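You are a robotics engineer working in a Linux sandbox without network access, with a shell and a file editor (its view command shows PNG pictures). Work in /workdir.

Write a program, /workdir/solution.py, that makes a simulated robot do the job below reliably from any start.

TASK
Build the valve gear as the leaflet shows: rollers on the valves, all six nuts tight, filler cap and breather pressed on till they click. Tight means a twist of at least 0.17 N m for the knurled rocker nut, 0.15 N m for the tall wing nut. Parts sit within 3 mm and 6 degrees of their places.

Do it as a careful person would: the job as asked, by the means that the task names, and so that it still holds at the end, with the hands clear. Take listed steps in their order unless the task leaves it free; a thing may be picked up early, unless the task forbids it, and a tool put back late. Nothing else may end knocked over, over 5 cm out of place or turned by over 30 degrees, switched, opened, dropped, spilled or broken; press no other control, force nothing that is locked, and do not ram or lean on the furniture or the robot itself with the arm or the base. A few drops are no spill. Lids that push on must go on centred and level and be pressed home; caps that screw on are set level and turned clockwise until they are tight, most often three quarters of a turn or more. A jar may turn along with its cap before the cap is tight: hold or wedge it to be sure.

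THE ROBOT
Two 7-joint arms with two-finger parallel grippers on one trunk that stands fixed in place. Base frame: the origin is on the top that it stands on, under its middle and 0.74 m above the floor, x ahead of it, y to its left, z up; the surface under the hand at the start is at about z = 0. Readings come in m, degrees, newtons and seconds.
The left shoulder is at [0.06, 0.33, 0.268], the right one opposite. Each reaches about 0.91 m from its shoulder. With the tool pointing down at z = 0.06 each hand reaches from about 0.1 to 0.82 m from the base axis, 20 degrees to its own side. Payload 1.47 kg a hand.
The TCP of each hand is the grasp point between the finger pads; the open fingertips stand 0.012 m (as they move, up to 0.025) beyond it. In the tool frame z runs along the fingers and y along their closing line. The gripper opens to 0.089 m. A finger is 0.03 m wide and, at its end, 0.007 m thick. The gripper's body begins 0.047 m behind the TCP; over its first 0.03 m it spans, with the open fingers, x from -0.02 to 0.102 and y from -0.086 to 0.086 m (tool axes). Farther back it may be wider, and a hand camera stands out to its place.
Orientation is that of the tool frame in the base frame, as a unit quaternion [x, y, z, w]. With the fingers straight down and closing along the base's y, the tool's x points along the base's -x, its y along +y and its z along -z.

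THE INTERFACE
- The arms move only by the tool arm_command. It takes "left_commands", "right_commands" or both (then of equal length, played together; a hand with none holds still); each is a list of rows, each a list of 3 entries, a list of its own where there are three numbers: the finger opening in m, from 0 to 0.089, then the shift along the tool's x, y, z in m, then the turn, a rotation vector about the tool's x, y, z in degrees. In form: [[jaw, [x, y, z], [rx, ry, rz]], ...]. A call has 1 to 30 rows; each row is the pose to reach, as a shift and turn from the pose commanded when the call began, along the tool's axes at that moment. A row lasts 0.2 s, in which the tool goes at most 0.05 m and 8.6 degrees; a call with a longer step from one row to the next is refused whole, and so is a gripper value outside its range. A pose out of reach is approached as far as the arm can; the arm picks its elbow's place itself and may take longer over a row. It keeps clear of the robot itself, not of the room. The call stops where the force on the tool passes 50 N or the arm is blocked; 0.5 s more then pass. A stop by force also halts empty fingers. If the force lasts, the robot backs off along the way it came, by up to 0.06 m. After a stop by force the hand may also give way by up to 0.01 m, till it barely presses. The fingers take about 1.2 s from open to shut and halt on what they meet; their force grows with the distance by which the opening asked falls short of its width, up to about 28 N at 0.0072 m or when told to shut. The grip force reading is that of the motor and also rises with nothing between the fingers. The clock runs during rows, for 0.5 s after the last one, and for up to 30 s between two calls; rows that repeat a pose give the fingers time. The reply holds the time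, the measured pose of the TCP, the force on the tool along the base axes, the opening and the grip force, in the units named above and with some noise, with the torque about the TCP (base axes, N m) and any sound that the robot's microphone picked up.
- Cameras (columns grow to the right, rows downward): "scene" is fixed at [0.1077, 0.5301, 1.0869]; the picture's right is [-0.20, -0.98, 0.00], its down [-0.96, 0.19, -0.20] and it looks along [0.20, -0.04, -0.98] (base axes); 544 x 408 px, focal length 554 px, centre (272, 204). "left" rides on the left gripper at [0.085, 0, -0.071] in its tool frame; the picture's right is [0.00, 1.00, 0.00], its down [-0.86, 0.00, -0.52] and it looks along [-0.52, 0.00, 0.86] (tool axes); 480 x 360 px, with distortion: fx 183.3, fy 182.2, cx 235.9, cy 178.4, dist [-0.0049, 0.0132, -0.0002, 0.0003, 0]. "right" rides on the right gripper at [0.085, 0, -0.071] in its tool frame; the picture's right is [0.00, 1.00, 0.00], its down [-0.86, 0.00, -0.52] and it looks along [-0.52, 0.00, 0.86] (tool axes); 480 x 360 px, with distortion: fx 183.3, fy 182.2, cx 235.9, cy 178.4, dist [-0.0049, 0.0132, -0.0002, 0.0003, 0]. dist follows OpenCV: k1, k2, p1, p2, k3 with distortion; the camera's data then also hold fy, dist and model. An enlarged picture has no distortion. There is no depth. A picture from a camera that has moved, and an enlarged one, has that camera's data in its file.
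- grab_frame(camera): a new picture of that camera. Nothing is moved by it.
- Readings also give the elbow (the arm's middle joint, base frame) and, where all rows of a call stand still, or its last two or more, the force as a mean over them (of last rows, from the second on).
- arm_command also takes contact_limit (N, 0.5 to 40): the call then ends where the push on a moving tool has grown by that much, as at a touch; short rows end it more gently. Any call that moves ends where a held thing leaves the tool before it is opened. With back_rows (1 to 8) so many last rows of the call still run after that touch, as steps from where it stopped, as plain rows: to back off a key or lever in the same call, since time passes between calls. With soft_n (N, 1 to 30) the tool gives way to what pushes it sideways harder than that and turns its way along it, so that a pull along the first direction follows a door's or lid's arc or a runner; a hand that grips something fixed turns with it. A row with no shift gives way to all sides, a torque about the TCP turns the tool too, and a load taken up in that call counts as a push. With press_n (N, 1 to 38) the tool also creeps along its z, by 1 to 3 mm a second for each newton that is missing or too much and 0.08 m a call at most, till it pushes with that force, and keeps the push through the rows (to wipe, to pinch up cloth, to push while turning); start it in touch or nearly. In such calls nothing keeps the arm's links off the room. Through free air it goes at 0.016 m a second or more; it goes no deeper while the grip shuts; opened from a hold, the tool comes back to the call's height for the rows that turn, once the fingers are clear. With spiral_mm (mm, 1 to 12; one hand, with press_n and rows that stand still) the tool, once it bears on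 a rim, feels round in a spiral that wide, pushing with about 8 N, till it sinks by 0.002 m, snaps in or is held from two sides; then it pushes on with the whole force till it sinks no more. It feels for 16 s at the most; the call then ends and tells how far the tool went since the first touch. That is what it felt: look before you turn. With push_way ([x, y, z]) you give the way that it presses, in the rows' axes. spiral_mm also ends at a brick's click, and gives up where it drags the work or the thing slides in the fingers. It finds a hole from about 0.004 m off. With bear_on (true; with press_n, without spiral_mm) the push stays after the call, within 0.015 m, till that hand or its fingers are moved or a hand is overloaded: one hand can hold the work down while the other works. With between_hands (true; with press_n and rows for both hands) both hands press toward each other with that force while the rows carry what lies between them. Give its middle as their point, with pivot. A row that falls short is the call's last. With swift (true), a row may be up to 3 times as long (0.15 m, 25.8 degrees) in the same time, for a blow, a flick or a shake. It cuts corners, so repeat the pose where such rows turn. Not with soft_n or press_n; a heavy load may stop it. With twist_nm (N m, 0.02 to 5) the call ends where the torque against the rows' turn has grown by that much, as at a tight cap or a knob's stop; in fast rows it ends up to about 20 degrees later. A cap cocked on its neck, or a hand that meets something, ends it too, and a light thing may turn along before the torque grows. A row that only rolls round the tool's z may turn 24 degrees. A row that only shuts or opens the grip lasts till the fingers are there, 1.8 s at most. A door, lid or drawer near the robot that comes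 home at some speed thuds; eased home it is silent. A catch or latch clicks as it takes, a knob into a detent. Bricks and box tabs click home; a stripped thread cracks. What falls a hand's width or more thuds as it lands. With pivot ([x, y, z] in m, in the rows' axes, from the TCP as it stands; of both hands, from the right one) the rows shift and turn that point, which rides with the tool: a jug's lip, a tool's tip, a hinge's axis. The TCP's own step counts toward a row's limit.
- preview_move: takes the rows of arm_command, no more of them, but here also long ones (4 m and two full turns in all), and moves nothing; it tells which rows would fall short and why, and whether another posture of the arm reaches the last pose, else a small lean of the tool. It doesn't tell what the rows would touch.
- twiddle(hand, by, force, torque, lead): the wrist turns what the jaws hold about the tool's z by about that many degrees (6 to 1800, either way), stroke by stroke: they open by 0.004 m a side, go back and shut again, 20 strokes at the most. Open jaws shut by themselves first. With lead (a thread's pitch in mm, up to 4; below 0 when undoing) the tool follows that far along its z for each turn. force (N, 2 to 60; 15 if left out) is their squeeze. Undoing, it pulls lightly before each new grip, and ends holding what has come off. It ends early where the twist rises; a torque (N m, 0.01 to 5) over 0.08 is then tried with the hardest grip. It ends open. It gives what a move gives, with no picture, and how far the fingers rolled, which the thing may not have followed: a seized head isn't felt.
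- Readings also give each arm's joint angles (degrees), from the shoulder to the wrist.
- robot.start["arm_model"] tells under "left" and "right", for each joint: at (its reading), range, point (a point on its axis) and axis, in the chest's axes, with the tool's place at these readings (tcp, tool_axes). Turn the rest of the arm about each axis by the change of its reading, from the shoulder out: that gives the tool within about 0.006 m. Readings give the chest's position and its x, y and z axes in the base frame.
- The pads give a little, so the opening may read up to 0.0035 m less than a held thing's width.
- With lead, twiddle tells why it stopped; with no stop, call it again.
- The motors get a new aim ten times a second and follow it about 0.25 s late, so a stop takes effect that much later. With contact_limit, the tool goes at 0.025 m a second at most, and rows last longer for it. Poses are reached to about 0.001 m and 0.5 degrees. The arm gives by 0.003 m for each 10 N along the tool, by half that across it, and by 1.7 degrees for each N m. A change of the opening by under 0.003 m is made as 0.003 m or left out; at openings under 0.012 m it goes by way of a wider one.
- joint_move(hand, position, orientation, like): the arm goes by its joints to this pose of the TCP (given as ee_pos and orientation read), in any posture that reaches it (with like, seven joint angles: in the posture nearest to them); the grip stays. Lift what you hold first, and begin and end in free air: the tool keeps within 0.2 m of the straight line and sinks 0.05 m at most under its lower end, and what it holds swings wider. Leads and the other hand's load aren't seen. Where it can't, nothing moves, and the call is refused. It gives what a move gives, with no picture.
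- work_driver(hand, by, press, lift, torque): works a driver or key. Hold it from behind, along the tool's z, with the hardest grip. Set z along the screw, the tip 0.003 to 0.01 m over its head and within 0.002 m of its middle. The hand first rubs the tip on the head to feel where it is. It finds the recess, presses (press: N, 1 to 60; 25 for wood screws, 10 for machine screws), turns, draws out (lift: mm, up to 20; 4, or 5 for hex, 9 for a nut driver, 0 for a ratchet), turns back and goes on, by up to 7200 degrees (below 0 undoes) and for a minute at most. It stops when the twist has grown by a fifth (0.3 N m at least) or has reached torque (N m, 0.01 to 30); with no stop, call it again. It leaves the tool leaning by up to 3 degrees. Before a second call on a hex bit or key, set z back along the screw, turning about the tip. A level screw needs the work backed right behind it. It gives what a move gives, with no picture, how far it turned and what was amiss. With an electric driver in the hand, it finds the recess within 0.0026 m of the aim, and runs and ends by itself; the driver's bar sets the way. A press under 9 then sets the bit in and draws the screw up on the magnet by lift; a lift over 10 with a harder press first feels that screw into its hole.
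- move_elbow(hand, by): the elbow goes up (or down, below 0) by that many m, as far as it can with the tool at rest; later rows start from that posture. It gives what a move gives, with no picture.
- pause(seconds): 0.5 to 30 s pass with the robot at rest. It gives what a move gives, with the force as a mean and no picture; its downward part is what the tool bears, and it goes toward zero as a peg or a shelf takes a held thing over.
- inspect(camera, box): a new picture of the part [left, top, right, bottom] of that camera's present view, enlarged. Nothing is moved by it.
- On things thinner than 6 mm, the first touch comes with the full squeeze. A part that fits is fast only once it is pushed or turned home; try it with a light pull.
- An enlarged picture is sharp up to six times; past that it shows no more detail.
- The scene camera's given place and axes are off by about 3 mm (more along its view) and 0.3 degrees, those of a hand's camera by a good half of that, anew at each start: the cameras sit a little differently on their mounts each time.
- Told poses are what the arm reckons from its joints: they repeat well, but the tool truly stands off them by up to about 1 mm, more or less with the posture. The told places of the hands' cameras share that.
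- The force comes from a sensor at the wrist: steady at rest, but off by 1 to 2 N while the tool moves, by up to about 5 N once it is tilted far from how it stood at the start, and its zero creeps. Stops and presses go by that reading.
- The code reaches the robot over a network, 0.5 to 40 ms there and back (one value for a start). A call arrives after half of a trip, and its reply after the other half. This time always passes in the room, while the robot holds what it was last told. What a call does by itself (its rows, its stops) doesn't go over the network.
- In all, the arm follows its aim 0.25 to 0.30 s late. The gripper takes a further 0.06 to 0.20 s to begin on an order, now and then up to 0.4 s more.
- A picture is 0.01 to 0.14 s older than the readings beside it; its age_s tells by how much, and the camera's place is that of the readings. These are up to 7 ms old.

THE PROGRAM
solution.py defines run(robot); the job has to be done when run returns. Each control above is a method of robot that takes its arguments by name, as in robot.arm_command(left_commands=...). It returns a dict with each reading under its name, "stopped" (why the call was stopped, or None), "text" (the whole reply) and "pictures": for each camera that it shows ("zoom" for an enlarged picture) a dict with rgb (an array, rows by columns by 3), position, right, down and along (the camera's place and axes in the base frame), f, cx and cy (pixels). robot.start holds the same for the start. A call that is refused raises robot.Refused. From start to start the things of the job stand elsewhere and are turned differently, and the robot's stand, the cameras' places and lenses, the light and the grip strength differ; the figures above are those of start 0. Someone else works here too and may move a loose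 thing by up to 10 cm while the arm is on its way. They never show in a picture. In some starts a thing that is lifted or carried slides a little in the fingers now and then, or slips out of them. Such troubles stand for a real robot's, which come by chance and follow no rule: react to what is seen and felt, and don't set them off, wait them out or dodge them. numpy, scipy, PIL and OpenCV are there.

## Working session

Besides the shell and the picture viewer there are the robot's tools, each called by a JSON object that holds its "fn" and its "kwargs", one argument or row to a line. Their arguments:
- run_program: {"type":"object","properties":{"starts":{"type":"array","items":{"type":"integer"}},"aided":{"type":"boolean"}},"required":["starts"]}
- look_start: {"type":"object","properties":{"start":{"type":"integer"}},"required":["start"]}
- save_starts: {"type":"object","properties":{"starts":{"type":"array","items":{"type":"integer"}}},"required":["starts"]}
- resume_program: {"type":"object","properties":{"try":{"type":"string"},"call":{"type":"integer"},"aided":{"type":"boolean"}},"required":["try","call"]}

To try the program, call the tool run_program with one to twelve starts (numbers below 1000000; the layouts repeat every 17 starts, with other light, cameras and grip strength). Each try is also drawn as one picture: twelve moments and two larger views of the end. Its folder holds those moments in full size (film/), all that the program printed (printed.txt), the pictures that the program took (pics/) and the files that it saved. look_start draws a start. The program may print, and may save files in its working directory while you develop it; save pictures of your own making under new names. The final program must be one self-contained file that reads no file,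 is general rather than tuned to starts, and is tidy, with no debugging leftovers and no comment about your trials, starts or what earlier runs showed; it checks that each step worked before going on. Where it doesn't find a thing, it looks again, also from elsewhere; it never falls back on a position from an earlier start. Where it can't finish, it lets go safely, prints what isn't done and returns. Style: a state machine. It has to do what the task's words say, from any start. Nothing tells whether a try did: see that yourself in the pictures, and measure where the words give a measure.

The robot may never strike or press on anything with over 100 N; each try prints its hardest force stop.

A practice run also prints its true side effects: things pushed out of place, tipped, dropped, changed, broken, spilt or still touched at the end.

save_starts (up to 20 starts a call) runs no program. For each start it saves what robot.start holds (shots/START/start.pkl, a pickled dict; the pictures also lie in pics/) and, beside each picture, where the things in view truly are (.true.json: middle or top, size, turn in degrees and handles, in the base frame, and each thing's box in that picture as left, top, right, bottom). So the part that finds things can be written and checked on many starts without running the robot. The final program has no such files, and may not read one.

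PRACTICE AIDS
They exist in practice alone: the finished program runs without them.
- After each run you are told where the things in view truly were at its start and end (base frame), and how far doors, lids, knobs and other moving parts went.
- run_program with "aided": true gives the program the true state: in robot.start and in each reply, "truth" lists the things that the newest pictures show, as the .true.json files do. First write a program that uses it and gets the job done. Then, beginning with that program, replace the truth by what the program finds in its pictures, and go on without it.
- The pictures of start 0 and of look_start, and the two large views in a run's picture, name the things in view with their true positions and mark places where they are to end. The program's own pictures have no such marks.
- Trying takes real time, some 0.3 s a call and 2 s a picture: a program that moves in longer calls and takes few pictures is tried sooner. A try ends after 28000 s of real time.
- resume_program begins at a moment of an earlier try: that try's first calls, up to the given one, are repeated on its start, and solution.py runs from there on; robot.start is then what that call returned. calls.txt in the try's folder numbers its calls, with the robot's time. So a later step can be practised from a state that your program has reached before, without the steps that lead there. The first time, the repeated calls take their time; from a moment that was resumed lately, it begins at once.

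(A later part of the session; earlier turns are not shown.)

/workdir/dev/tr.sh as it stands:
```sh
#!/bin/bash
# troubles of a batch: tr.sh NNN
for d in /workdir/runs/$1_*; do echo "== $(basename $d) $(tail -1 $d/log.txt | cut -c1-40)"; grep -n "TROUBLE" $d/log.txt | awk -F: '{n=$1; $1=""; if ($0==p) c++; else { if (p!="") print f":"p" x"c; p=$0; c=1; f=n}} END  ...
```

{"fn": "run_program", "kwargs": {
  "starts": [129,134,135,130,138,132,140,137],
  "aided": true
}}

```text
start 129: the program ran to its end; ended at 1965 s after 829 calls; force stops 0; side effects: none; picture: runs/037_start129/film.png
truly, at the start (base frame, m): pushrod middle [0.326, 0.33, 0.039], turned -90.0 degrees; rocker arm middle [0.369, 0.833, 0.01], turned 96.0 degrees; pushrod middle [0.326, 0.29, 0.039], turned -90.0 degrees; rocker arm middle [0.116, 0.781, 0.01], turned 77.0 degrees; pushrod middle [0.326, 0.25, 0.039], turned -90.0 degrees; rocker arm middle [0.285, 0.742, 0.016], turned -74.0 degrees; pushrod middle [0.326, 0.21, 0.039], turned -90.0 degrees; rocker arm middle [0.202, 0.58, 0.01], turned -23.0 degrees; pushrod guide middle [0.118, 0.574, 0.005], turned 54.0 degrees; pushrod guide middle [0.137, 0.465, 0.005], turned -77.0 degrees; cork gasket middle [0.45, 0.677, 0.014], turned -90.0 degrees; clear rocker cover middle [0.427, 0.385, 0.043], turned -81.0 degrees; knurled rocker nut middle [0.217, 0.682, 0.008], turned -91.0 degrees; knurled rocker nut middle [0.253, 0.826, 0.008], turned 104.0 degrees; knurled rocker nut middle [0.085, 0.668, 0.008], turned 124.0 degrees; knurled rocker nut middle [0.289, 0.629, 0.008], turned 83.0 degrees
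truly, at the end (base frame, m): pushrod middle [0.315, 0.553, 0.049], turned 67.0 degrees; rocker arm middle [0.291, 0.472, 0.088], turned -90.0 degrees; pushrod middle [0.315, 0.513, 0.049], turned 120.0 degrees; rocker arm middle [0.29, 0.433, 0.088], turned -90.0 degrees; rocker arm middle [0.291, 0.513, 0.088], turned -90.0 degrees; pushrod middle [0.316, 0.433, 0.049], turned 162.0 degrees; rocker arm middle [0.291, 0.553, 0.088], turned -90.0 degrees; pushrod guide middle [0.316, 0.453, 0.055], turned 90.0 degrees; pushrod guide middle [0.316, 0.533, 0.055], turned 90.0 degrees; cork gasket middle [0.291, 0.493, 0.052], turned 90.0 degrees; clear rocker cover middle [0.29, 0.493, 0.097], turned -90.0 degrees; knurled rocker nut middle [0.29, 0.472, 0.101], turned 150.0 degrees; knurled rocker nut middle [0.29, 0.513, 0.101], turned 138.0 degrees; knurled rocker nut middle [0.29, 0.432, 0.101], turned 139.0 degrees; knurled rocker nut middle [0.29, 0.553, 0.101], turned 67.0 degrees; tall wing nut middle [0.29, 0.588, 0.098], turned 89.0 degrees

start 134: the program ran to its end; ended at 3057 s after 1293 calls; force stops 0; side effects: none; picture: runs/037_start134/film.png
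truly, at the start (base frame, m): pushrod middle [0.326, 0.331, 0.039], turned -90.0 degrees; rocker arm middle [0.277, 0.749, 0.015], turned -124.0 degrees; pushrod middle [0.326, 0.291, 0.039], turned -90.0 degrees; rocker arm middle [0.136, 0.668, 0.01], turned -16.0 degrees; pushrod middle [0.326, 0.251, 0.039], turned -90.0 degrees; rocker arm middle [0.051, 0.749, 0.01], turned -149.0 degrees; pushrod middle [0.326, 0.211, 0.039], turned -90.0 degrees; rocker arm middle [0.349, 0.811, 0.01], turned -153.0 degrees; pushrod guide middle [0.187, 0.388, 0.005], turned 121.0 degrees; pushrod guide middle [0.48, 0.504, 0.005], turned -70.0 degrees; cork gasket middle [0.45, 0.678, 0.014], turned -90.0 degrees; clear rocker cover middle [0.45, 0.318, 0.043], turned -90.0 degrees; knurled rocker nut middle [0.168, 0.529, 0.008], turned -139.0 degrees; knurled rocker nut middle [0.024, 0.616, 0.008], turned -53.0 degrees; knurled rocker nut middle [0.39, 0.491, 0.008], turned 26.0 degrees; knurled rocker nut middle [0.373, 0.697, 0.008], turned -13.0 degrees
truly, at the end (base frame, m): rocker arm middle [0.29, 0.553, 0.088], turned -90.0 degrees; rocker arm middle [0.29, 0.473, 0.088], turned -90.0 degrees; rocker arm middle [0.291, 0.433, 0.088], turned -90.0 degrees; pushrod middle [0.315, 0.432, 0.049], turned 44.0 degrees; rocker arm middle [0.291, 0.513, 0.088], turned -90.0 degrees; pushrod guide middle [0.316, 0.533, 0.055], turned 90.0 degrees; pushrod guide middle [0.314, 0.452, 0.055], turned 90.0 degrees; cork gasket middle [0.29, 0.492, 0.052], turned -90.0 degrees; clear rocker cover middle [0.29, 0.492, 0.097], turned -90.0 degrees; knurled rocker nut middle [0.29, 0.433, 0.101], turned -171.0 degrees; knurled rocker nut middle [0.29, 0.473, 0.101],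 turned 173.0 degrees; knurled rocker nut middle [0.29, 0.553, 0.101], turned -96.0 degrees; knurled rocker nut middle [0.29, 0.513, 0.101], turned -18.0 degrees; tall wing nut middle [0.264, 0.609, 0.012], turned 80.0 degrees; tall wing nut middle [0.29, 0.397, 0.098], turned -82.0 degrees; oil filler cap middle [0.256, 0.282, 0.03], turned -91.0 degrees
Setback in PICK: the pushrod guide does not show in the fingers
Setback in PICK: the rocker did not come up
Setback in FASTEN: the knurled nut does not get tight
Setback in PICK: the arm fell short by 0.001 m: stopped in row 2 (left hand): the held thing left the tool; the commanded pose is now the measured one
Setback in FASTEN: the wing nut does not get tight
Setback in IDENTIFY: no wing nut is in sight
Setback in IDENTIFY: no wing nut is in sight
Setback in IDENTIFY: no wing nut is in sight
Setback in IDENTIFY: no wing nut is in sight
Setback in IDENTIFY: no wing nut is in sight
Setback in IDENTIFY: no wing nut is in sight
Setback in PICK: the wing nut is no longer where it was
Setback in IDENTIFY: no wing nut is in sight
Not done: wing nut (1), breather (1), filler cap (1)

start 135: the program ran to its end; ended at 2030 s after 871 calls; force stops 0; side effects: none; picture: runs/037_start135/film.png
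truly, at the start (base frame, m): pushrod middle [0.326, 0.031, 0.039], turned -90.0 degrees; rocker arm middle [0.21, 0.411, 0.01], turned -5.0 degrees; pushrod middle [0.326, -0.009, 0.039], turned -90.0 degrees; rocker arm middle [0.183, 0.506, 0.01], turned -70.0 degrees; pushrod middle [0.326, -0.049, 0.039], turned -90.0 degrees; rocker arm middle [0.194, 0.158, 0.01], turned -138.0 degrees; pushrod middle [0.326, -0.089, 0.039], turned -90.0 degrees; rocker arm middle [0.13, 0.423, 0.01], turned -166.0 degrees; pushrod guide middle [0.455, 0.211, 0.005], turned -111.0 degrees; pushrod guide middle [0.382, 0.179, 0.005], turned -153.0 degrees; cork gasket middle [0.45, 0.378, 0.014], turned -90.0 degrees; clear rocker cover middle [0.414, 0.028, 0.043], turned -82.0 degrees; knurled rocker nut middle [0.37, 0.394, 0.009], turned -104.0 degrees; knurled rocker nut middle [0.21, 0.228, 0.011], turned 89.0 degrees; knurled rocker nut middle [0.179, 0.252, 0.008], turned -3.0 degrees; knurled rocker nut middle [0.403, 0.234, 0.008], turned 180.0 degrees
truly, at the end (base frame, m): pushrod middle [0.315, 0.252, 0.049], turned -76.0 degrees; rocker arm middle [0.29, 0.212, 0.088], turned -90.0 degrees; pushrod middle [0.315, 0.212, 0.049], turned -118.0 degrees; rocker arm middle [0.29, 0.253, 0.088], turned -90.0 degrees; pushrod middle [0.315, 0.173, 0.049], turned -72.0 degrees; rocker arm middle [0.29, 0.172, 0.088], turned -90.0 degrees; pushrod middle [0.315, 0.133, 0.049], turned -153.0 degrees; rocker arm middle [0.29, 0.132, 0.088], turned -90.0 degrees; pushrod guide middle [0.315, 0.152, 0.055], turned -90.0 degrees; pushrod guide middle [0.315, 0.233, 0.055], turned -90.0 degrees; cork gasket middle [0.291, 0.193, 0.052], turned 90.0 degrees; clear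 rocker cover middle [0.291, 0.192, 0.097], turned -90.0 degrees; knurled rocker nut middle [0.29, 0.213, 0.101], turned -171.0 degrees; knurled rocker nut middle [0.29, 0.253, 0.101], turned -121.0 degrees; knurled rocker nut middle [0.29, 0.173, 0.101], turned -31.0 degrees; knurled rocker nut middle [0.29, 0.133, 0.101], turned -97.0 degrees

start 130: the program ran to its end; ended at 2304 s after 1089 calls; force stops 0; side effects: none; picture: runs/037_start130/film.png
truly, at the start (base frame, m): pushrod middle [0.276, 0.181, 0.039], turned -90.0 degrees; rocker arm middle [0.388, 0.664, 0.01], turned 106.0 degrees; pushrod middle [0.276, 0.141, 0.039], turned -90.0 degrees; rocker arm middle [0.162, 0.42, 0.01], turned 78.0 degrees; pushrod middle [0.276, 0.101, 0.039], turned -90.0 degrees; rocker arm middle [0.105, 0.525, 0.01], turned 71.0 degrees; pushrod middle [0.276, 0.061, 0.039], turned -90.0 degrees; rocker arm middle [0.299, 0.472, 0.01], turned 72.0 degrees; pushrod guide middle [0.398, 0.36, 0.005], turned 134.0 degrees; pushrod guide middle [0.316, 0.292, 0.005], turned -118.0 degrees; cork gasket middle [0.4, 0.528, 0.014], turned -90.0 degrees; clear rocker cover middle [0.4, 0.168, 0.043], turned -90.0 degrees; knurled rocker nut middle [0.501, 0.587, 0.008], turned 155.0 degrees; knurled rocker nut middle [0.322, 0.525, 0.009], turned 123.0 degrees; knurled rocker nut middle [0.134, 0.646, 0.008], turned -132.0 degrees; knurled rocker nut middle [0.082, 0.459, 0.008], turned -81.0 degrees
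truly, at the end (base frame, m): pushrod middle [0.265, 0.403, 0.049], turned -25.0 degrees; rocker arm middle [0.24, 0.282, 0.088], turned -90.0 degrees; pushrod middle [0.265, 0.362, 0.049], turned 71.0 degrees; rocker arm middle [0.241, 0.322, 0.088], turned -90.0 degrees; pushrod middle [0.265, 0.323, 0.049], turned -53.0 degrees; rocker arm middle [0.241, 0.403, 0.088], turned -90.0 degrees; pushrod middle [0.265, 0.283, 0.049], turned 27.0 degrees; rocker arm middle [0.241, 0.362, 0.088], turned -89.0 degrees; pushrod guide middle [0.265, 0.303, 0.055], turned -90.0 degrees; pushrod guide middle [0.266, 0.383, 0.055], turned -90.0 degrees; cork gasket middle [0.24, 0.343, 0.052], turned 90.0 degrees; clear rocker cover middle [0.24, 0.342, 0.097], turned -90.0 degrees; knurled rocker nut middle [0.24, 0.323, 0.101], turned 20.0 degrees; knurled rocker nut middle [0.24, 0.403, 0.101], turned 83.0 degrees; knurled rocker nut middle [0.24, 0.283, 0.101], turned -82.0 degrees; knurled rocker nut middle [0.24, 0.363, 0.101], turned 145.0 degrees
Setback in FIT: the arm fell short by 0.042 m: None
Setback in FIT: the arm fell short by 0.064 m: None
Setback in FIT: the arm fell short by 0.021 m: None

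start 138: the program ran to its end; ended at 2024 s after 840 calls; force stops 0; side effects: none; picture: runs/037_start138/film.png
truly, at the start (base frame, m): pushrod middle [0.276, -0.119, 0.039], turned -90.0 degrees; rocker arm middle [0.277, 0.358, 0.01], turned -94.0 degrees; pushrod middle [0.276, -0.159, 0.039], turned -90.0 degrees; rocker arm middle [0.17, 0.225, 0.013], turned -75.0 degrees; pushrod middle [0.276, -0.199, 0.039], turned -90.0 degrees; rocker arm middle [0.129, -0.033, 0.01], turned -75.0 degrees; pushrod middle [0.276, -0.239, 0.039], turned -90.0 degrees; rocker arm middle [0.098, 0.131, 0.01], turned -65.0 degrees; pushrod guide middle [0.364, 0.035, 0.005], turned 7.0 degrees; pushrod guide middle [0.475, -0.232, 0.005], turned 86.0 degrees; cork gasket middle [0.4, 0.228, 0.014], turned -90.0 degrees; clear rocker cover middle [0.352, -0.117, 0.043], turned 94.0 degrees; knurled rocker nut middle [0.385, 0.079, 0.008], turned -38.0 degrees; knurled rocker nut middle [0.175, 0.277, 0.012], turned 60.0 degrees; knurled rocker nut middle [0.017, 0.099, 0.008], turned 54.0 degrees; knurled rocker nut middle [0.167, 0.335, 0.008], turned -95.0 degrees
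truly, at the end (base frame, m): pushrod middle [0.265, 0.102, 0.049], turned 97.0 degrees; rocker arm middle [0.241, 0.102, 0.088], turned -90.0 degrees; pushrod middle [0.265, 0.062, 0.049], turned 166.0 degrees; rocker arm middle [0.241, 0.063, 0.088], turned -90.0 degrees; pushrod middle [0.265, 0.022, 0.049], turned -20.0 degrees; rocker arm middle [0.241, 0.022, 0.088], turned -90.0 degrees; pushrod middle [0.265, -0.018, 0.049], turned 23.0 degrees; rocker arm middle [0.24, -0.018, 0.088], turned -90.0 degrees; pushrod guide middle [0.266, 0.082, 0.055], turned 90.0 degrees; pushrod guide middle [0.265, 0.002, 0.055], turned -90.0 degrees; cork gasket middle [0.24, 0.043, 0.052], turned 90.0 degrees; clear rocker cover middle [0.24, 0.042, 0.097], turned -90.0 degrees; knurled rocker nut middle [0.24, -0.017, 0.101], turned -152.0 degrees; knurled rocker nut middle [0.24, 0.023, 0.101], turned 163.0 degrees; knurled rocker nut middle [0.24, 0.063, 0.101], turned -157.0 degrees; knurled rocker nut middle [0.24, 0.103, 0.101], turned -42.0 degrees

start 132: the program ran to its end; ended at 2034 s after 820 calls; force stops 0; side effects: none; picture: runs/037_start132/film.png
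truly, at the start (base frame, m): pushrod middle [0.326, 0.33, 0.039], turned -90.0 degrees; rocker arm middle [0.463, 0.796, 0.012], turned -94.0 degrees; pushrod middle [0.326, 0.29, 0.039], turned -90.0 degrees; rocker arm middle [0.084, 0.521, 0.01], turned 40.0 degrees; pushrod middle [0.326, 0.25, 0.039], turned -90.0 degrees; rocker arm middle [0.133, 0.447, 0.01], turned -124.0 degrees; pushrod middle [0.326, 0.21, 0.039], turned -90.0 degrees; rocker arm middle [0.181, 0.805, 0.01], turned -120.0 degrees; pushrod guide middle [0.453, 0.459, 0.005], turned -56.0 degrees; pushrod guide middle [0.499, 0.494, 0.005], turned -90.0 degrees; cork gasket middle [0.442, 0.654, 0.014], turned -87.0 degrees; clear rocker cover middle [0.444, 0.283, 0.043], turned -86.0 degrees; knurled rocker nut middle [0.383, 0.485, 0.008], turned 132.0 degrees; knurled rocker nut middle [0.113, 0.678, 0.008], turned -174.0 degrees; knurled rocker nut middle [0.122, 0.743, 0.008], turned -52.0 degrees; knurled rocker nut middle [0.357, 0.813, 0.008], turned 30.0 degrees
truly, at the end (base frame, m): rocker arm middle [0.291, 0.513, 0.088], turned -90.0 degrees; rocker arm middle [0.291, 0.433, 0.088], turned -90.0 degrees; rocker arm middle [0.291, 0.472, 0.088], turned -90.0 degrees; pushrod middle [0.315, 0.432, 0.049], turned -130.0 degrees; rocker arm middle [0.29, 0.553, 0.088], turned -90.0 degrees; pushrod guide middle [0.316, 0.532, 0.055], turned 90.0 degrees; pushrod guide middle [0.314, 0.452, 0.055], turned -90.0 degrees; cork gasket middle [0.29, 0.493, 0.052], turned -90.0 degrees; clear rocker cover middle [0.291, 0.492, 0.097], turned -90.0 degrees; knurled rocker nut middle [0.29, 0.512, 0.101], turned -158.0 degrees; knurled rocker nut middle [0.29, 0.432, 0.101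], turned 125.0 degrees; knurled rocker nut middle [0.29, 0.552, 0.101], turned -115.0 degrees; knurled rocker nut middle [0.29, 0.472, 0.101], turned -98.0 degrees; tall wing nut middle [0.29, 0.588, 0.098], turned 88.0 degrees; tall wing nut middle [0.29, 0.397, 0.098], turned 89.0 degrees; oil filler cap middle [0.291, 0.492, 0.14], turned -31.0 degrees
Setback in FASTEN: the knurled nut does not get tight
Setback in PICK: the fingers were stopped 0.027 m short of the filler cap

start 140: the program ran to its end; ended at 2418 s after 1031 calls; force stops 0; side effects: none; picture: runs/037_start140/film.png
truly, at the start (base frame, m): pushrod middle [0.276, 0.281, 0.039], turned -90.0 degrees; rocker arm middle [0.113, 0.696, 0.01], turned 74.0 degrees; pushrod middle [0.276, 0.241, 0.039], turned -90.0 degrees; rocker arm middle [0.191, 0.761, 0.01], turned 86.0 degrees; pushrod middle [0.276, 0.201, 0.039], turned -90.0 degrees; rocker arm middle [0.411, 0.418, 0.011], turned -110.0 degrees; pushrod middle [0.276, 0.161, 0.039], turned -90.0 degrees; rocker arm middle [0.068, 0.502, 0.01], turned 109.0 degrees; pushrod guide middle [0.359, 0.441, 0.005], turned -116.0 degrees; pushrod guide middle [0.437, 0.421, 0.005], turned -117.0 degrees; cork gasket middle [0.392, 0.575, 0.01], turned 79.0 degrees; clear rocker cover middle [0.412, 0.253, 0.043], turned -90.0 degrees; knurled rocker nut middle [0.329, 0.725, 0.011], turned 90.0 degrees; knurled rocker nut middle [0.125, 0.401, 0.008], turned -98.0 degrees; knurled rocker nut middle [0.302, 0.442, 0.008], turned 173.0 degrees; knurled rocker nut middle [0.048, 0.591, 0.008], turned 157.0 degrees
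truly, at the end (base frame, m): pushrod middle [0.264, 0.503, 0.049], turned -71.0 degrees; rocker arm middle [0.241, 0.423, 0.088], turned -90.0 degrees; pushrod middle [0.265, 0.463, 0.049], turned 31.0 degrees; rocker arm middle [0.24, 0.463, 0.088], turned -90.0 degrees; pushrod middle [0.265, 0.423, 0.049], turned 117.0 degrees; rocker arm middle [0.241, 0.503, 0.088], turned -90.0 degrees; pushrod middle [0.265, 0.383, 0.049], turned -146.0 degrees; rocker arm middle [0.241, 0.383, 0.088], turned -90.0 degrees; pushrod guide middle [0.266, 0.403, 0.055], turned -90.0 degrees; pushrod guide middle [0.264, 0.483, 0.055], turned -90.0 degrees; cork gasket middle [0.24, 0.443, 0.052], turned 90.0 degrees; clear rocker cover middle [0.24, 0.443, 0.097], turned -90.0 degrees; knurled rocker nut middle [0.24, 0.463, 0.101], turned -74.0 degrees; knurled rocker nut middle [0.24, 0.503, 0.101], turned 35.0 degrees; knurled rocker nut middle [0.24, 0.423, 0.101], turned 128.0 degrees; knurled rocker nut middle [0.24, 0.383, 0.101], turned 25.0 degrees
Setback in FIT: the arm fell short by 0.035 m: None
Setback in FASTEN: the fingers are caught
Setback in PICK: the arm fell short by 0.025 m: None
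Setback in PICK: the arm fell short by 0.023 m: None

start 137: the program ran to its end; ended at 2060 s after 853 calls; force stops 0; side effects: none; picture: runs/037_start137/film.png
truly, at the start (base frame, m): pushrod middle [0.326, 0.231, 0.039], turned -90.0 degrees; rocker arm middle [0.295, 0.718, 0.01], turned -92.0 degrees; pushrod middle [0.326, 0.191, 0.039], turned -90.0 degrees; rocker arm middle [0.117, 0.477, 0.01], turned -42.0 degrees; pushrod middle [0.326, 0.151, 0.039], turned -90.0 degrees; rocker arm middle [0.273, 0.643, 0.014], turned -26.0 degrees; pushrod middle [0.326, 0.111, 0.039], turned -90.0 degrees; rocker arm middle [0.145, 0.717, 0.01], turned -107.0 degrees; pushrod guide middle [0.135, 0.243, 0.005], turned -96.0 degrees; pushrod guide middle [0.386, 0.439, 0.005], turned 122.0 degrees; cork gasket middle [0.424, 0.613, 0.01], turned -84.0 degrees; clear rocker cover middle [0.448, 0.2, 0.043], turned -87.0 degrees; knurled rocker nut middle [0.054, 0.604, 0.008], turned -79.0 degrees; knurled rocker nut middle [0.419, 0.356, 0.008], turned -93.0 degrees; knurled rocker nut middle [0.164, 0.309, 0.008], turned 62.0 degrees; knurled rocker nut middle [0.183, 0.398, 0.008], turned -103.0 degrees
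truly, at the end (base frame, m): pushrod middle [0.315, 0.453, 0.049], turned -28.0 degrees; rocker arm middle [0.291, 0.453, 0.088], turned -90.0 degrees; pushrod middle [0.314, 0.412, 0.049], turned -27.0 degrees; rocker arm middle [0.29, 0.373, 0.088], turned -90.0 degrees; pushrod middle [0.315, 0.373, 0.049], turned -171.0 degrees; rocker arm middle [0.291, 0.413, 0.088], turned -90.0 degrees; pushrod middle [0.315, 0.332, 0.049], turned 72.0 degrees; rocker arm middle [0.291, 0.333, 0.088], turned -90.0 degrees; pushrod guide middle [0.315, 0.433, 0.055], turned 90.0 degrees; pushrod guide middle [0.316, 0.353, 0.055], turned 90.0 degrees; cork gasket middle [0.29, 0.393, 0.052], turned -90.0 degrees; clear rocker cover middle [0.29, 0.393, 0.097], turned -90.0 degrees; knurled rocker nut middle [0.29, 0.333, 0.101], turned 24.0 degrees; knurled rocker nut middle [0.29, 0.373, 0.101], turned -12.0 degrees; knurled rocker nut middle [0.29, 0.413, 0.101], turned 2.0 degrees; knurled rocker nut middle [0.29, 0.453, 0.101], turned -18.0 degrees
```

```bash
cd /workdir; bash dev/tr.sh 037 30 170; g() { sed -n "$2,$3p" runs/037_start$1/log.txt | grep -v "^known\|  swing\|CHOOSE\|IDENTIFY [0-9]\|  head <\|RECOVER" | cut -c1-230; }; n=$(grep -n "wing nut" runs/037_start134/log.txt | grep "MEASURE 4" | head -1 | cut -d: -f1); g 134 $n $((n+95))
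```

```text
== 037_start129 1964 cpu153 FINISH 0 
== 037_start130 2302 cpu209 FINISH 0 
271: FIT the arm fell short by 0.042 m  None x1
278: FIT the arm fell short by 0.064 m  None x1
364: FIT the arm fell short by 0.021 m  None x1
== 037_start132 2033 cpu155 FINISH 0 
318: FASTEN the knurled nut does not get tight x1
488: PICK the fingers were stopped 0.027 m short of the filler cap x1
== 037_start134 3056 cpu524 FINISH 3 wing nut
142: PICK the pushrod guide does not show in the fingers x1
176: PICK the rocker did not come up x1
304: FASTEN the knurled nut does not get tight x1
399: PICK the arm fell short by 0.001 m  stopped in row 2 (left hand)  the held thing left the tool; the commanded pose is now the measured one x1
482: FASTEN the wing nut does not get tight x1
561: IDENTIFY no wing nut is in sight x6
767: PICK the wing nut is no longer where it was x1
816: IDENTIFY no wing nut is in sight x1
== 037_start135 2029 cpu166 FINISH 0 
== 037_start137 2059 cpu151 FINISH 0 
== 037_start138 2023 cpu158 FINISH 0 
== 037_start140 2416 cpu203 FINISH 0 
265: FIT the arm fell short by 0.035 m  None x1
283: FASTEN the fingers are caught x1
310: PICK the arm fell short by 0.025 m  None x1
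417: PICK the arm fell short by 0.023 m  None x1
1720 cpu147 MEASURE 4 wing nut
  examined wing nut [662, 664] <(254.2,215.4,22.1) yaw -0.2 tilt 0.1 m335 e0.68 t0.88> from (253.7,216.7,22.0) yaw -0.1 tilt 0.0
1727 cpu148 PLAN 4 wing nut
  plan seat (254.1,215.2,112.9) yaw -0.2 tilt 0.1v G (0.0,0.0,90.8) yaw -0.0 tilt 0.0v w 0.0077 open 0.02 0.0 0.6
1727 cpu153 PICK 4 wing nut
  pre-grasp 667 <(254.6,215.6,22.2) yaw -0.7 tilt 0.1 m132 e0.66 t0.88> [0.3 0.2 0.1]
  gripped 0.008 [-0.6 -0.1 -0.3] [-0.2  0.6 -0.3]
  true [ 35.5 217.1 -15. ] yaw -80 tilt 0/0.1
  hold 674 <(254.0,215.7,77.2) yaw -0.7 tilt 0.2 m118 e0.67 t0.71> [-0.6  0.2  0.3] [-0.1 -0.3  0. ] <(253.2,215.7,75.9) yaw -0.7 tilt 0.3 m115 e0.65 t0.71> [-1.4  0.2  1.6] [-0.1  0.3 -0. ]
1744 cpu153 FIT 4 wing nut
  true [ -0.4  36.4 -17.2] yaw -111 tilt 0/0.2
  hold 678 <(290.7,396.3,79.7) yaw 30.0 tilt 0.3 m100 e0.55 t0.75> [-0.1  0.4  0. ] [-0.2 -0.1  0. ] <(283.3,392.4,86.3) yaw 29.6 tilt 5.8 m110 e0.46 t0.86> [-8.3  0.1 -6.7] [0.  5.6 0.5]
  lowered to 7.1 [-0.1  0.3 -0.3] [-0.03, 0.08, -0.02] stopped in row 10 (left hand): the force
1756 cpu154 FASTEN 4 wing nut
  stroke (289.7,396.0,155.3) yaw -149.6 tilt 0.7v 6.2 [-4.5 -0.8  1.2] [ 0.02 -0.09  0.  ] 
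  stroke (290.3,396.2,154.8) yaw -149.6 tilt 0.4v 5.7 [-3.9 -0.1  0.8] [-0.03  0.03  0.  ] 
  stroke (289.4,396.3,154.4) yaw -149.0 tilt 0.3v 5.3 [-2.9 -4.1  1.2] [-0.07  0.09  0.  ] 
  stroke (289.3,396.2,153.8) yaw -148.7 tilt 0.2v 4.7 [-2.8 -4.   1.6] [-0.1   0.09 -0.01] 
  stroke (289.6,396.1,153.4) yaw -148.3 tilt 0.2v 4.3 [-3.2 -4.3  2.1] [ 0.04 -0.11 -0.01] 
  stroke (289.8,396.1,152.7) yaw -147.7 tilt 0.3v 3.6 [-3.7 -0.8  1.5] [-0.02  0.07  0.  ] 
  stroke (290.0,396.4,152.4) yaw -147.4 tilt 0.4v 3.3 [-1.3 -0.4 -0.3] [-0.07  0.04 -0.02] 
  stroke (289.9,396.4,152.0) yaw -146.9 tilt 0.5v 2.9 [-1.  -0.9 -0.4] [ 0.06 -0.05 -0.02] 
  stroke (289.6,395.9,151.4) yaw -146.6 tilt 0.3v 2.3 [-4.5 -1.4  1.6] [ 0.08 -0.13  0.  ] 
  stroke (289.9,396.4,151.0) yaw -146.0 tilt 0.2v 1.9 [-4.1 -1.   1.3] [ 0.04 -0.06  0.  ] 
  stroke (289.8,396.1,150.3) yaw -145.6 tilt 0.4v 1.2 [-4.6 -1.4  1.2] [ 0.07 -0.07  0.  ] 
  stroke (289.4,396.1,149.8) yaw -145.0 tilt 0.3v 0.7 [-3.6 -4.7  1.3] [ 0.01 -0.13  0.04] 
  stroke (290.5,396.7,149.8) yaw 18.6 tilt 0.4v 0.7 [-1.2 -0.1  0.4] [-0.06 -0.02 -0.19] stopped in row 3 (left hand): the torque grew by the amount 
   nip (290.4,396.7,149.8) yaw 16.3 tilt 0.6v [ 2.   0.1 -0.5] [-0.12  0.22  0.1 ] 0.100 None 
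   nip (290.4,396.7,149.9) yaw 13.4 tilt 0.6v [ 3.2  0.7 -0.8] [-0.11  0.2   0.16] 0.160 None 
   nip (290.4,396.6,149.9) yaw 10.3 tilt 0.8v [ 0.1  0.2 -0.6] [ 0.03 -0.21  0.2 ] 0.200 None 
   nip (290.4,396.6,149.9) yaw 7.5 tilt 0.6v [ 0.6  0.1 -0.9] [-0.01 -0.14  0.22] 0.220 None 
1890 cpu154 CHECK 4 wing nut
  check [763] <(290.2,396.3,58.9) yaw 8.0 tilt 0.1 m120 e0.72 t0.73> [ 0.1 -0.3  0.5] [-0.  36.4  4.1] yaw -89 tilt 0/0.0
1890 cpu154 MEASURE 3 wing nut
  examined wing nut [765, 767] <(254.2,325.5,22.2) yaw -0.1 tilt 0.1 m275 e0.70 t0.87> from (253.9,326.7,22.0) yaw -0.1 tilt 0.0
  examined filler cap [769, 773] <(256.3,282.3,21.0) yaw -0.5 tilt 0.2 m445 e0.80 t0.99> from (256.5,282.0,20.9) yaw 4.2 tilt 1.2
1904 cpu157 PLAN 3 wing nut
  plan seat (254.1,325.6,113.0) yaw -0.1 tilt 0.1v G (0.0,0.0,90.8) yaw -0.0 tilt 0.0v w 0.0077 open 0.02 0.0 2.0
1904 cpu161 PICK 3 wing nut
  pre-grasp 781 <(254.6,325.7,22.2) yaw -0.9 tilt 0.1 m124 e0.69 t0.80> [ 0.3  0.1 -0. ]
  gripped 0.008 [-0.4  0.3 -0.4] [-0.2 -0.3 -0.4]
  true [ 35.1 107.2 -15.2] yaw -80 tilt 0/0.1
  hold 788 <(254.8,325.9,77.6) yaw -1.4 tilt 0.2 m120 e0.65 t0.75> [-0.1 -0.1  0.1] [ 0.1 -0.2  0.4] <(251.9,326.0,71.6) yaw -1.8 tilt 0.7 m124 e0.67 t0.74> [-3.  -0.2  6.1] [0.4 0.5 0.9]
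1930 cpu162 FIT 3 wing nut
  true [ -0.5 -35.8 -17.7] yaw -36 tilt 0/0.1
  hold 796 <(290.1,588.3,80.1) yaw 29.8 tilt 0.2 m61 e0.37 t0.74> [-0.7  0.2  0.1] [ 0.2 -0.1  0.1] <(285.6,585.4,78.6) yaw 30.4 tilt 4.6 m93 e0.51 t0.80> [-6.   0.5  1.6] [-0.  -4.6 -0.4]
  lowered to 21.7 [-0.2  0.   0.1] [-0.05, -0.02, -0.01] stopped in row 4 (left hand): the force 
  spiral_mm to 4.4 stopped in row 5 (left hand): it sank and bears again, or is held from two sides; the commanded pose is now the measured one [-0.2 -0.3  0. ]
1955 cpu164 FASTEN 3 wing nut
  stroke (287.3,589.4,153.3) yaw -149.7 tilt 1.3v 4.4 [-2.7  4.8  1. ] [0.4  0.08 0.  ] 
TROUBLE FASTEN the wing nut does not get tight
1970 cpu164 MEASURE 3 wing nut
  examined wing nut [815, 817] <(288.0,585.5,64.0) yaw -0.3 tilt 0.2 m-21 e0.22 t0.46> from (285.5,590.4,62.8) yaw -150.0 tilt 1.2
   recognised [815, 817] 50 wing nut <(310.3,600.5,6.0) yaw -103.3 tilt 87.3 m381 e0.55 t0.96> g nut:381 ather:105
  third view 819 <(310.5,600.6,6.2) yaw -103.2 tilt 87.4 m514 e0.47 t0.92>
1989 cpu170 PLAN 3 wing nut
  plan drag (258.5,617.8,45.2) yaw 98.8 tilt 0.0v [-0.14   0.081 -0.   ] grasp 4.9 0.1
1989 cpu173 DRAG 3 wing nut
  touched [ 0.   0.  -3.6] [-0.5 -0.2 -0.5]
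  pressing [-1.1 -0.9  2.1]
  dragged [-140.2   81.3   -5.6] [-0.3 -0.4 -0.8] None
2013 cpu173 SEARCH 3 
   recognised [831] 22 breather <(248.5,606.4,2.9) yaw -6.9 tilt 36.2 m33 e0.24 t0.70> ather:33
2042 cpu177 SEARCH 3 
   recognised [851] 44 wing nut <(300.2,598.9,16.3) yaw -106.4 tilt 86.5v m234 e0.60 t0.92> g nut:234 ather:19
2048 cpu181 MEASURE 3 wing nut
  examined wing nut [853, 855] <(301.1,599.2,13.1) yaw -105.8 tilt 87.3v m365 e0.60 t0.97> from (300.2,598.9,16.3) yaw -106.4 tilt 86.5v
  third view 857 <(301.5,599.2,13.4) yaw -105.7 tilt 87.7v m478 e0.56 t0.96>
  impossible wing nut (301.5,599.2,13.4) yaw -105.7 tilt 87.7v 1.2560575225475943
2064 cpu185 SEARCH 3 wing nut
   recognised [861] 27 breather <(241.2,623.6,1.2) yaw -10.5 tilt 10.8 m32 e0.21 t0.69> ather:32
2102 cpu190 SEARCH 3 wing nut
   recognised [885] 38 breather <(241.5,607.3,10.0) yaw -1.7 tilt 35.3 m25 e0.24 t0.64> ather:25
   recognised [892] 48 breather <(258.8,641.1,15.7) yaw -3.1 tilt 85.6 m29 e0.32 t0.54> g nut:12 ather:29
```

```bash
cd /workdir; ls dev/src; wc -l dev/src/*.py; cat dev/src/45_bench.py
```

```text
10_math.py
15_dbg.py
20_shapes.py
30_tables.py
40_vision.py
45_bench.py
47_search.py
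50_arm.py
55_moves.py
60_plan.py
70_job.py
   104 dev/src/10_math.py
    39 dev/src/15_dbg.py
   231 dev/src/20_shapes.py
   200 dev/src/30_tables.py
   269 dev/src/40_vision.py
   181 dev/src/45_bench.py
   260 dev/src/47_search.py
   153 dev/src/50_arm.py
   271 dev/src/55_moves.py
   341 dev/src/60_plan.py
   639 dev/src/70_job.py
  2688 total


# ---------------------------------------------------------------- what is known to be on the bench

@dataclass(eq=False)
class Part:
    kind: Kind
    T: np.ndarray
    clarity: float = 1.5  # how plainly it last showed
    measured: bool = False
    is_fast: bool = False  # screwed tight or clicked on
    fitted: bool = False
    setbacks: int = 0
    moves: int = 0  # how often it was laid down on the way to its seat

    @property
    def shape(self):
        return self.kind.shape

    @property
    def centre(self):
        return carry(self.T, self.shape.centre)

    @property
    def is_sure(self):
        return self.clarity > 1

    @property
    def stands(self):
        """Whether it is a long part that stands on end, as in its hole or on its peg."""
        return bool(self.kind.homes) and tilt_of(self.T) < 25


class Bench:
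    """The station's pose, the parts found so far and the robot's own fixed pieces."""

    def __init__(self, feet):
        self.feet, self.station, self.parts = feet, None, []
        self.leaflet = None  # its pose in the station's frame
        self.mirages = []  # places at which a close look showed nothing
        self.failed_tools = []  # tool poses at which taking a part or laying it down has failed
        base = [drum(0, 0, 126, (0, 12), "steel"), drum(0, 0, 96, (12, 300), "steel"),
                block((-108, -40), (-30, 30), (0, 45), "steel")]
        mast = [drum(0, 0, 90, (0, 55), "steel"), block((-60, 78), (-27, 27), (55, 105), "black"),
                drum(0, 0, 45, (105, 600), "black")]
        self.robot = Shape(mast + [moved(pose(foot), solid) for foot in feet for solid in base], step=6)

    def bodies(self, *but):
        """The shapes and poses of all things but some parts or fixed shapes."""
        fixed = [(self.robot, pose())]
        if self.station is not None:
            fixed += [(shape, self.station) for shape in (HEAD, HOLDER, TRAY, RACK, NEIGHBOURS) if shape not in but]
            fixed += [(LEAFLET, self.station @ self.leaflet)]
        return fixed + [(part.shape, part.T) for part in self.parts if part not in but]

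    def solids(self, *but):
        return sum((shape.solids.at(T) for shape, T in self.bodies(*but)), Solids.of([]))

    def loose(self, kind=None):
        return [part for part in self.parts if not part.fitted and kind in (None, part.kind)]

    def neighbours(self, part, within):
        """The loose parts that come so near to a part, the nearest first."""
        solids = part.shape.solids.at(part.T)
        gaps = {other: solids.distance(carry(other.T, other.shape.cloud[::5])).min() for other in self.loose()}
        return sorted((other for other in gaps if other is not part and gaps[other] < within), key=gaps.get)

    def unsure(self):
        return [part for part in self.parts if not part.is_sure]

    def surplus(self, kind):
        return sum(part.kind is kind and part.is_sure for part in self.parts) - len(kind.seats)

    def missing(self):
        return [kind for kind in LEAFLET_ORDER if self.surplus(kind) < 0]

    def is_known(self, guess):
        return any(span(guess.centre, part.centre) < 0.01 for part in self.parts if part.is_sure)

    def note(self, part):
        """Takes a part into the list, in place of less plain guesses at the same thing; tells whether it did."""
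        rivals = [other for other in self.loose() if span(other.centre[:2], part.centre[:2]) < (
            0.012 if other.is_sure and part.is_sure else 0.025)]
        if (part.clarity < 0.6 or any(other.is_sure or other.clarity > part.clarity for other in rivals)
                or part.clarity < 1.4 and any(span(place[:2], part.centre[:2]) < 0.02 for place in self.mirages)):
            return False
        self.parts = [other for other in self.parts if other not in rivals] + [part]
        return True

    def forget(self, part):
        self.parts.remove(part)
        self.mirages.append(part.centre)

    def within(self, points, margin=0.0):
        """Which points lie over this station's share of the bench, grown by a margin."""
        xy = carry(inverse(self.station), points)[..., :2]
        return ((xy + margin > BENCH_TOP[0]) & (xy - margin < BENCH_TOP[1])).all(-1)

    def covers(self, points):
        """Which points lie where a part can be: over the bench, but not behind the leaflet or in the robot."""
        behind, along, _ = carry(inverse(self.station @ self.leaflet), points).T
        return (self.within(points, 0.015) & ((behind < -0.002) | (np.abs(along) > 0.222))
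                & (self.robot.solids.distance(points) > 0.004))

    def floor(self, point):
        """The height of the bench, or of the plate on it, under a point."""
        plates = Solids.of([HEAD.list[0], HEAD.list[2], HOLDER.list[0], *TRAY.list[:5], *RACK.list[:3]]).at(self.station)
        under = (np.abs(plates.local(point[None]))[:, 0, :2] < plates.half[:, :2]).all(1)
        return max((plates.frames[:, 2, 3] + plates.half[:, 2])[under], default=0.0)

    def levelled(self, shape, T):
        """The pose nearest to T in which the shape lies squarely on the floor under it."""
        up = max(np.vstack([T[:3, :3].T, -T[:3, :3].T]), key=lambda axis: axis[2])
        T = centred(shape, swung(up, Z) @ pose(axes=T[:3, :3]), carry(T, shape.centre))
        return shift(z=self.floor(carry(T, shape.centre)) - carry(T, shape.cloud)[:, 2].min()) @ T

    def resting(self, shape, turned, picture, pixel):
        """The pose of a shape, turned so, whose centre a pixel shows if it lies on the floor."""
        height = shape.height(turned)
        floor = self.floor(picture.on_level(pixel, height + 0.01))
        return centred(shape, turned, picture.on_level(pixel, height + floor * (floor < 0.03)))

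    def can_lie(self, part):
        """Whether a part in this pose would be on a stand or on the bench, and neither hang in the air nor be sunk."""
        stands = self.station @ np.array(part.kind.homes + part.kind.seats)
        if part.stands and (np.abs(part.T - stands)[:, :3, 3] < (0.005, 0.005, 0.03)).all(1).any():
            return True
        cloud, fixed = carry(part.T, part.shape.cloud), (STATION.solids + RACK.solids).at(self.station)
        depth = -min(fixed.distance(cloud).min(), cloud[:, 2].min())
        if part.kind.homes and fixed.distance(part.centre[None])[0] < MM:
            return False
        fall = -Relief(self.solids(part)).rise(part.T[None], columns(part.shape.cloud), 2)[0]
        return depth < 6 * MM and fall < 5 * MM and self.covers(part.centre[None])[0]

    def obstacles(self, *but):
        return Obstacles([carry(T, shape.cloud) for shape, T in self.bodies(*but)])


class Obstacles:
    """Points on the surfaces of things, to measure gaps against."""

    def __init__(self, clouds):
        self.clouds = [(cloud, cloud.min(0), cloud.max(0)) for cloud in clouds]

    def gap(self, solids, most=0.02):
        """The gap between the solids and the nearest thing, the bench top included, up to most."""
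        extent = (np.abs(solids.frames[:, :3, :3]) * solids.half[:, None]).sum(2)
        low, high = solids.frames[:, :3, 3] - extent, solids.frames[:, :3, 3] + extent
        gap = min(most, low[:, 2].min())
        for cloud, cloud_low, cloud_high in self.clouds:
            close = ((low - most < cloud_high) & (high + most > cloud_low)).all(1)
            if close.any():
                inside = ((cloud > low[close].min(0) - most) & (cloud < high[close].max(0) + most)).all(1)
                if inside.any():
                    gap = min(gap, solids[close].distances(cloud[inside]).min())
        return gap


class Relief:
    """The bench as seen from above: the height of the highest thing on each square millimetre."""
    CORNER = np.array([-0.4, -0.7, 0])

    def __init__(self, solids):
        self.heights, self.grown = np.zeros((1800, 1300), np.float32), {}
        for hull in sorted(solids.hulls(), key=lambda hull: hull[:, 2].max()):
            pixels = np.round((hull - self.CORNER)[:, :2] / MM).astype(np.int32)
            cv2.fillConvexPoly(self.heights, cv2.convexHull(pixels), float(hull[:, 2].max()))

    def usual_height(self, points):
        return float(np.median(sample(self.heights, (points - self.CORNER)[None, :, :2] / MM)))

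    def rise(self, tools, points, leeway):
        """How far each tool pose has to rise for its points to be above all things, grown by leeway (mm)."""
        if leeway not in self.grown:
            disc = cv2.getStructuringElement(cv2.MORPH_ELLIPSE, (2 * abs(leeway) + 1,) * 2)
            self.grown[leeway] = (cv2.dilate if leeway > 0 else cv2.erode)(self.heights, disc)
        rows, rises = (pose(-self.CORNER) @ tools).astype(np.float32), [np.zeros(0)]
        for i in range(0, len(rows), 200):
            x, y, z = (rows[i:i + 200, k] @ points for k in range(3))
            rises.append((cv2.remap(self.grown[leeway], x / MM, y / MM, cv2.INTER_NEAREST) - z).max(1))
        return np.concatenate(rises)
```

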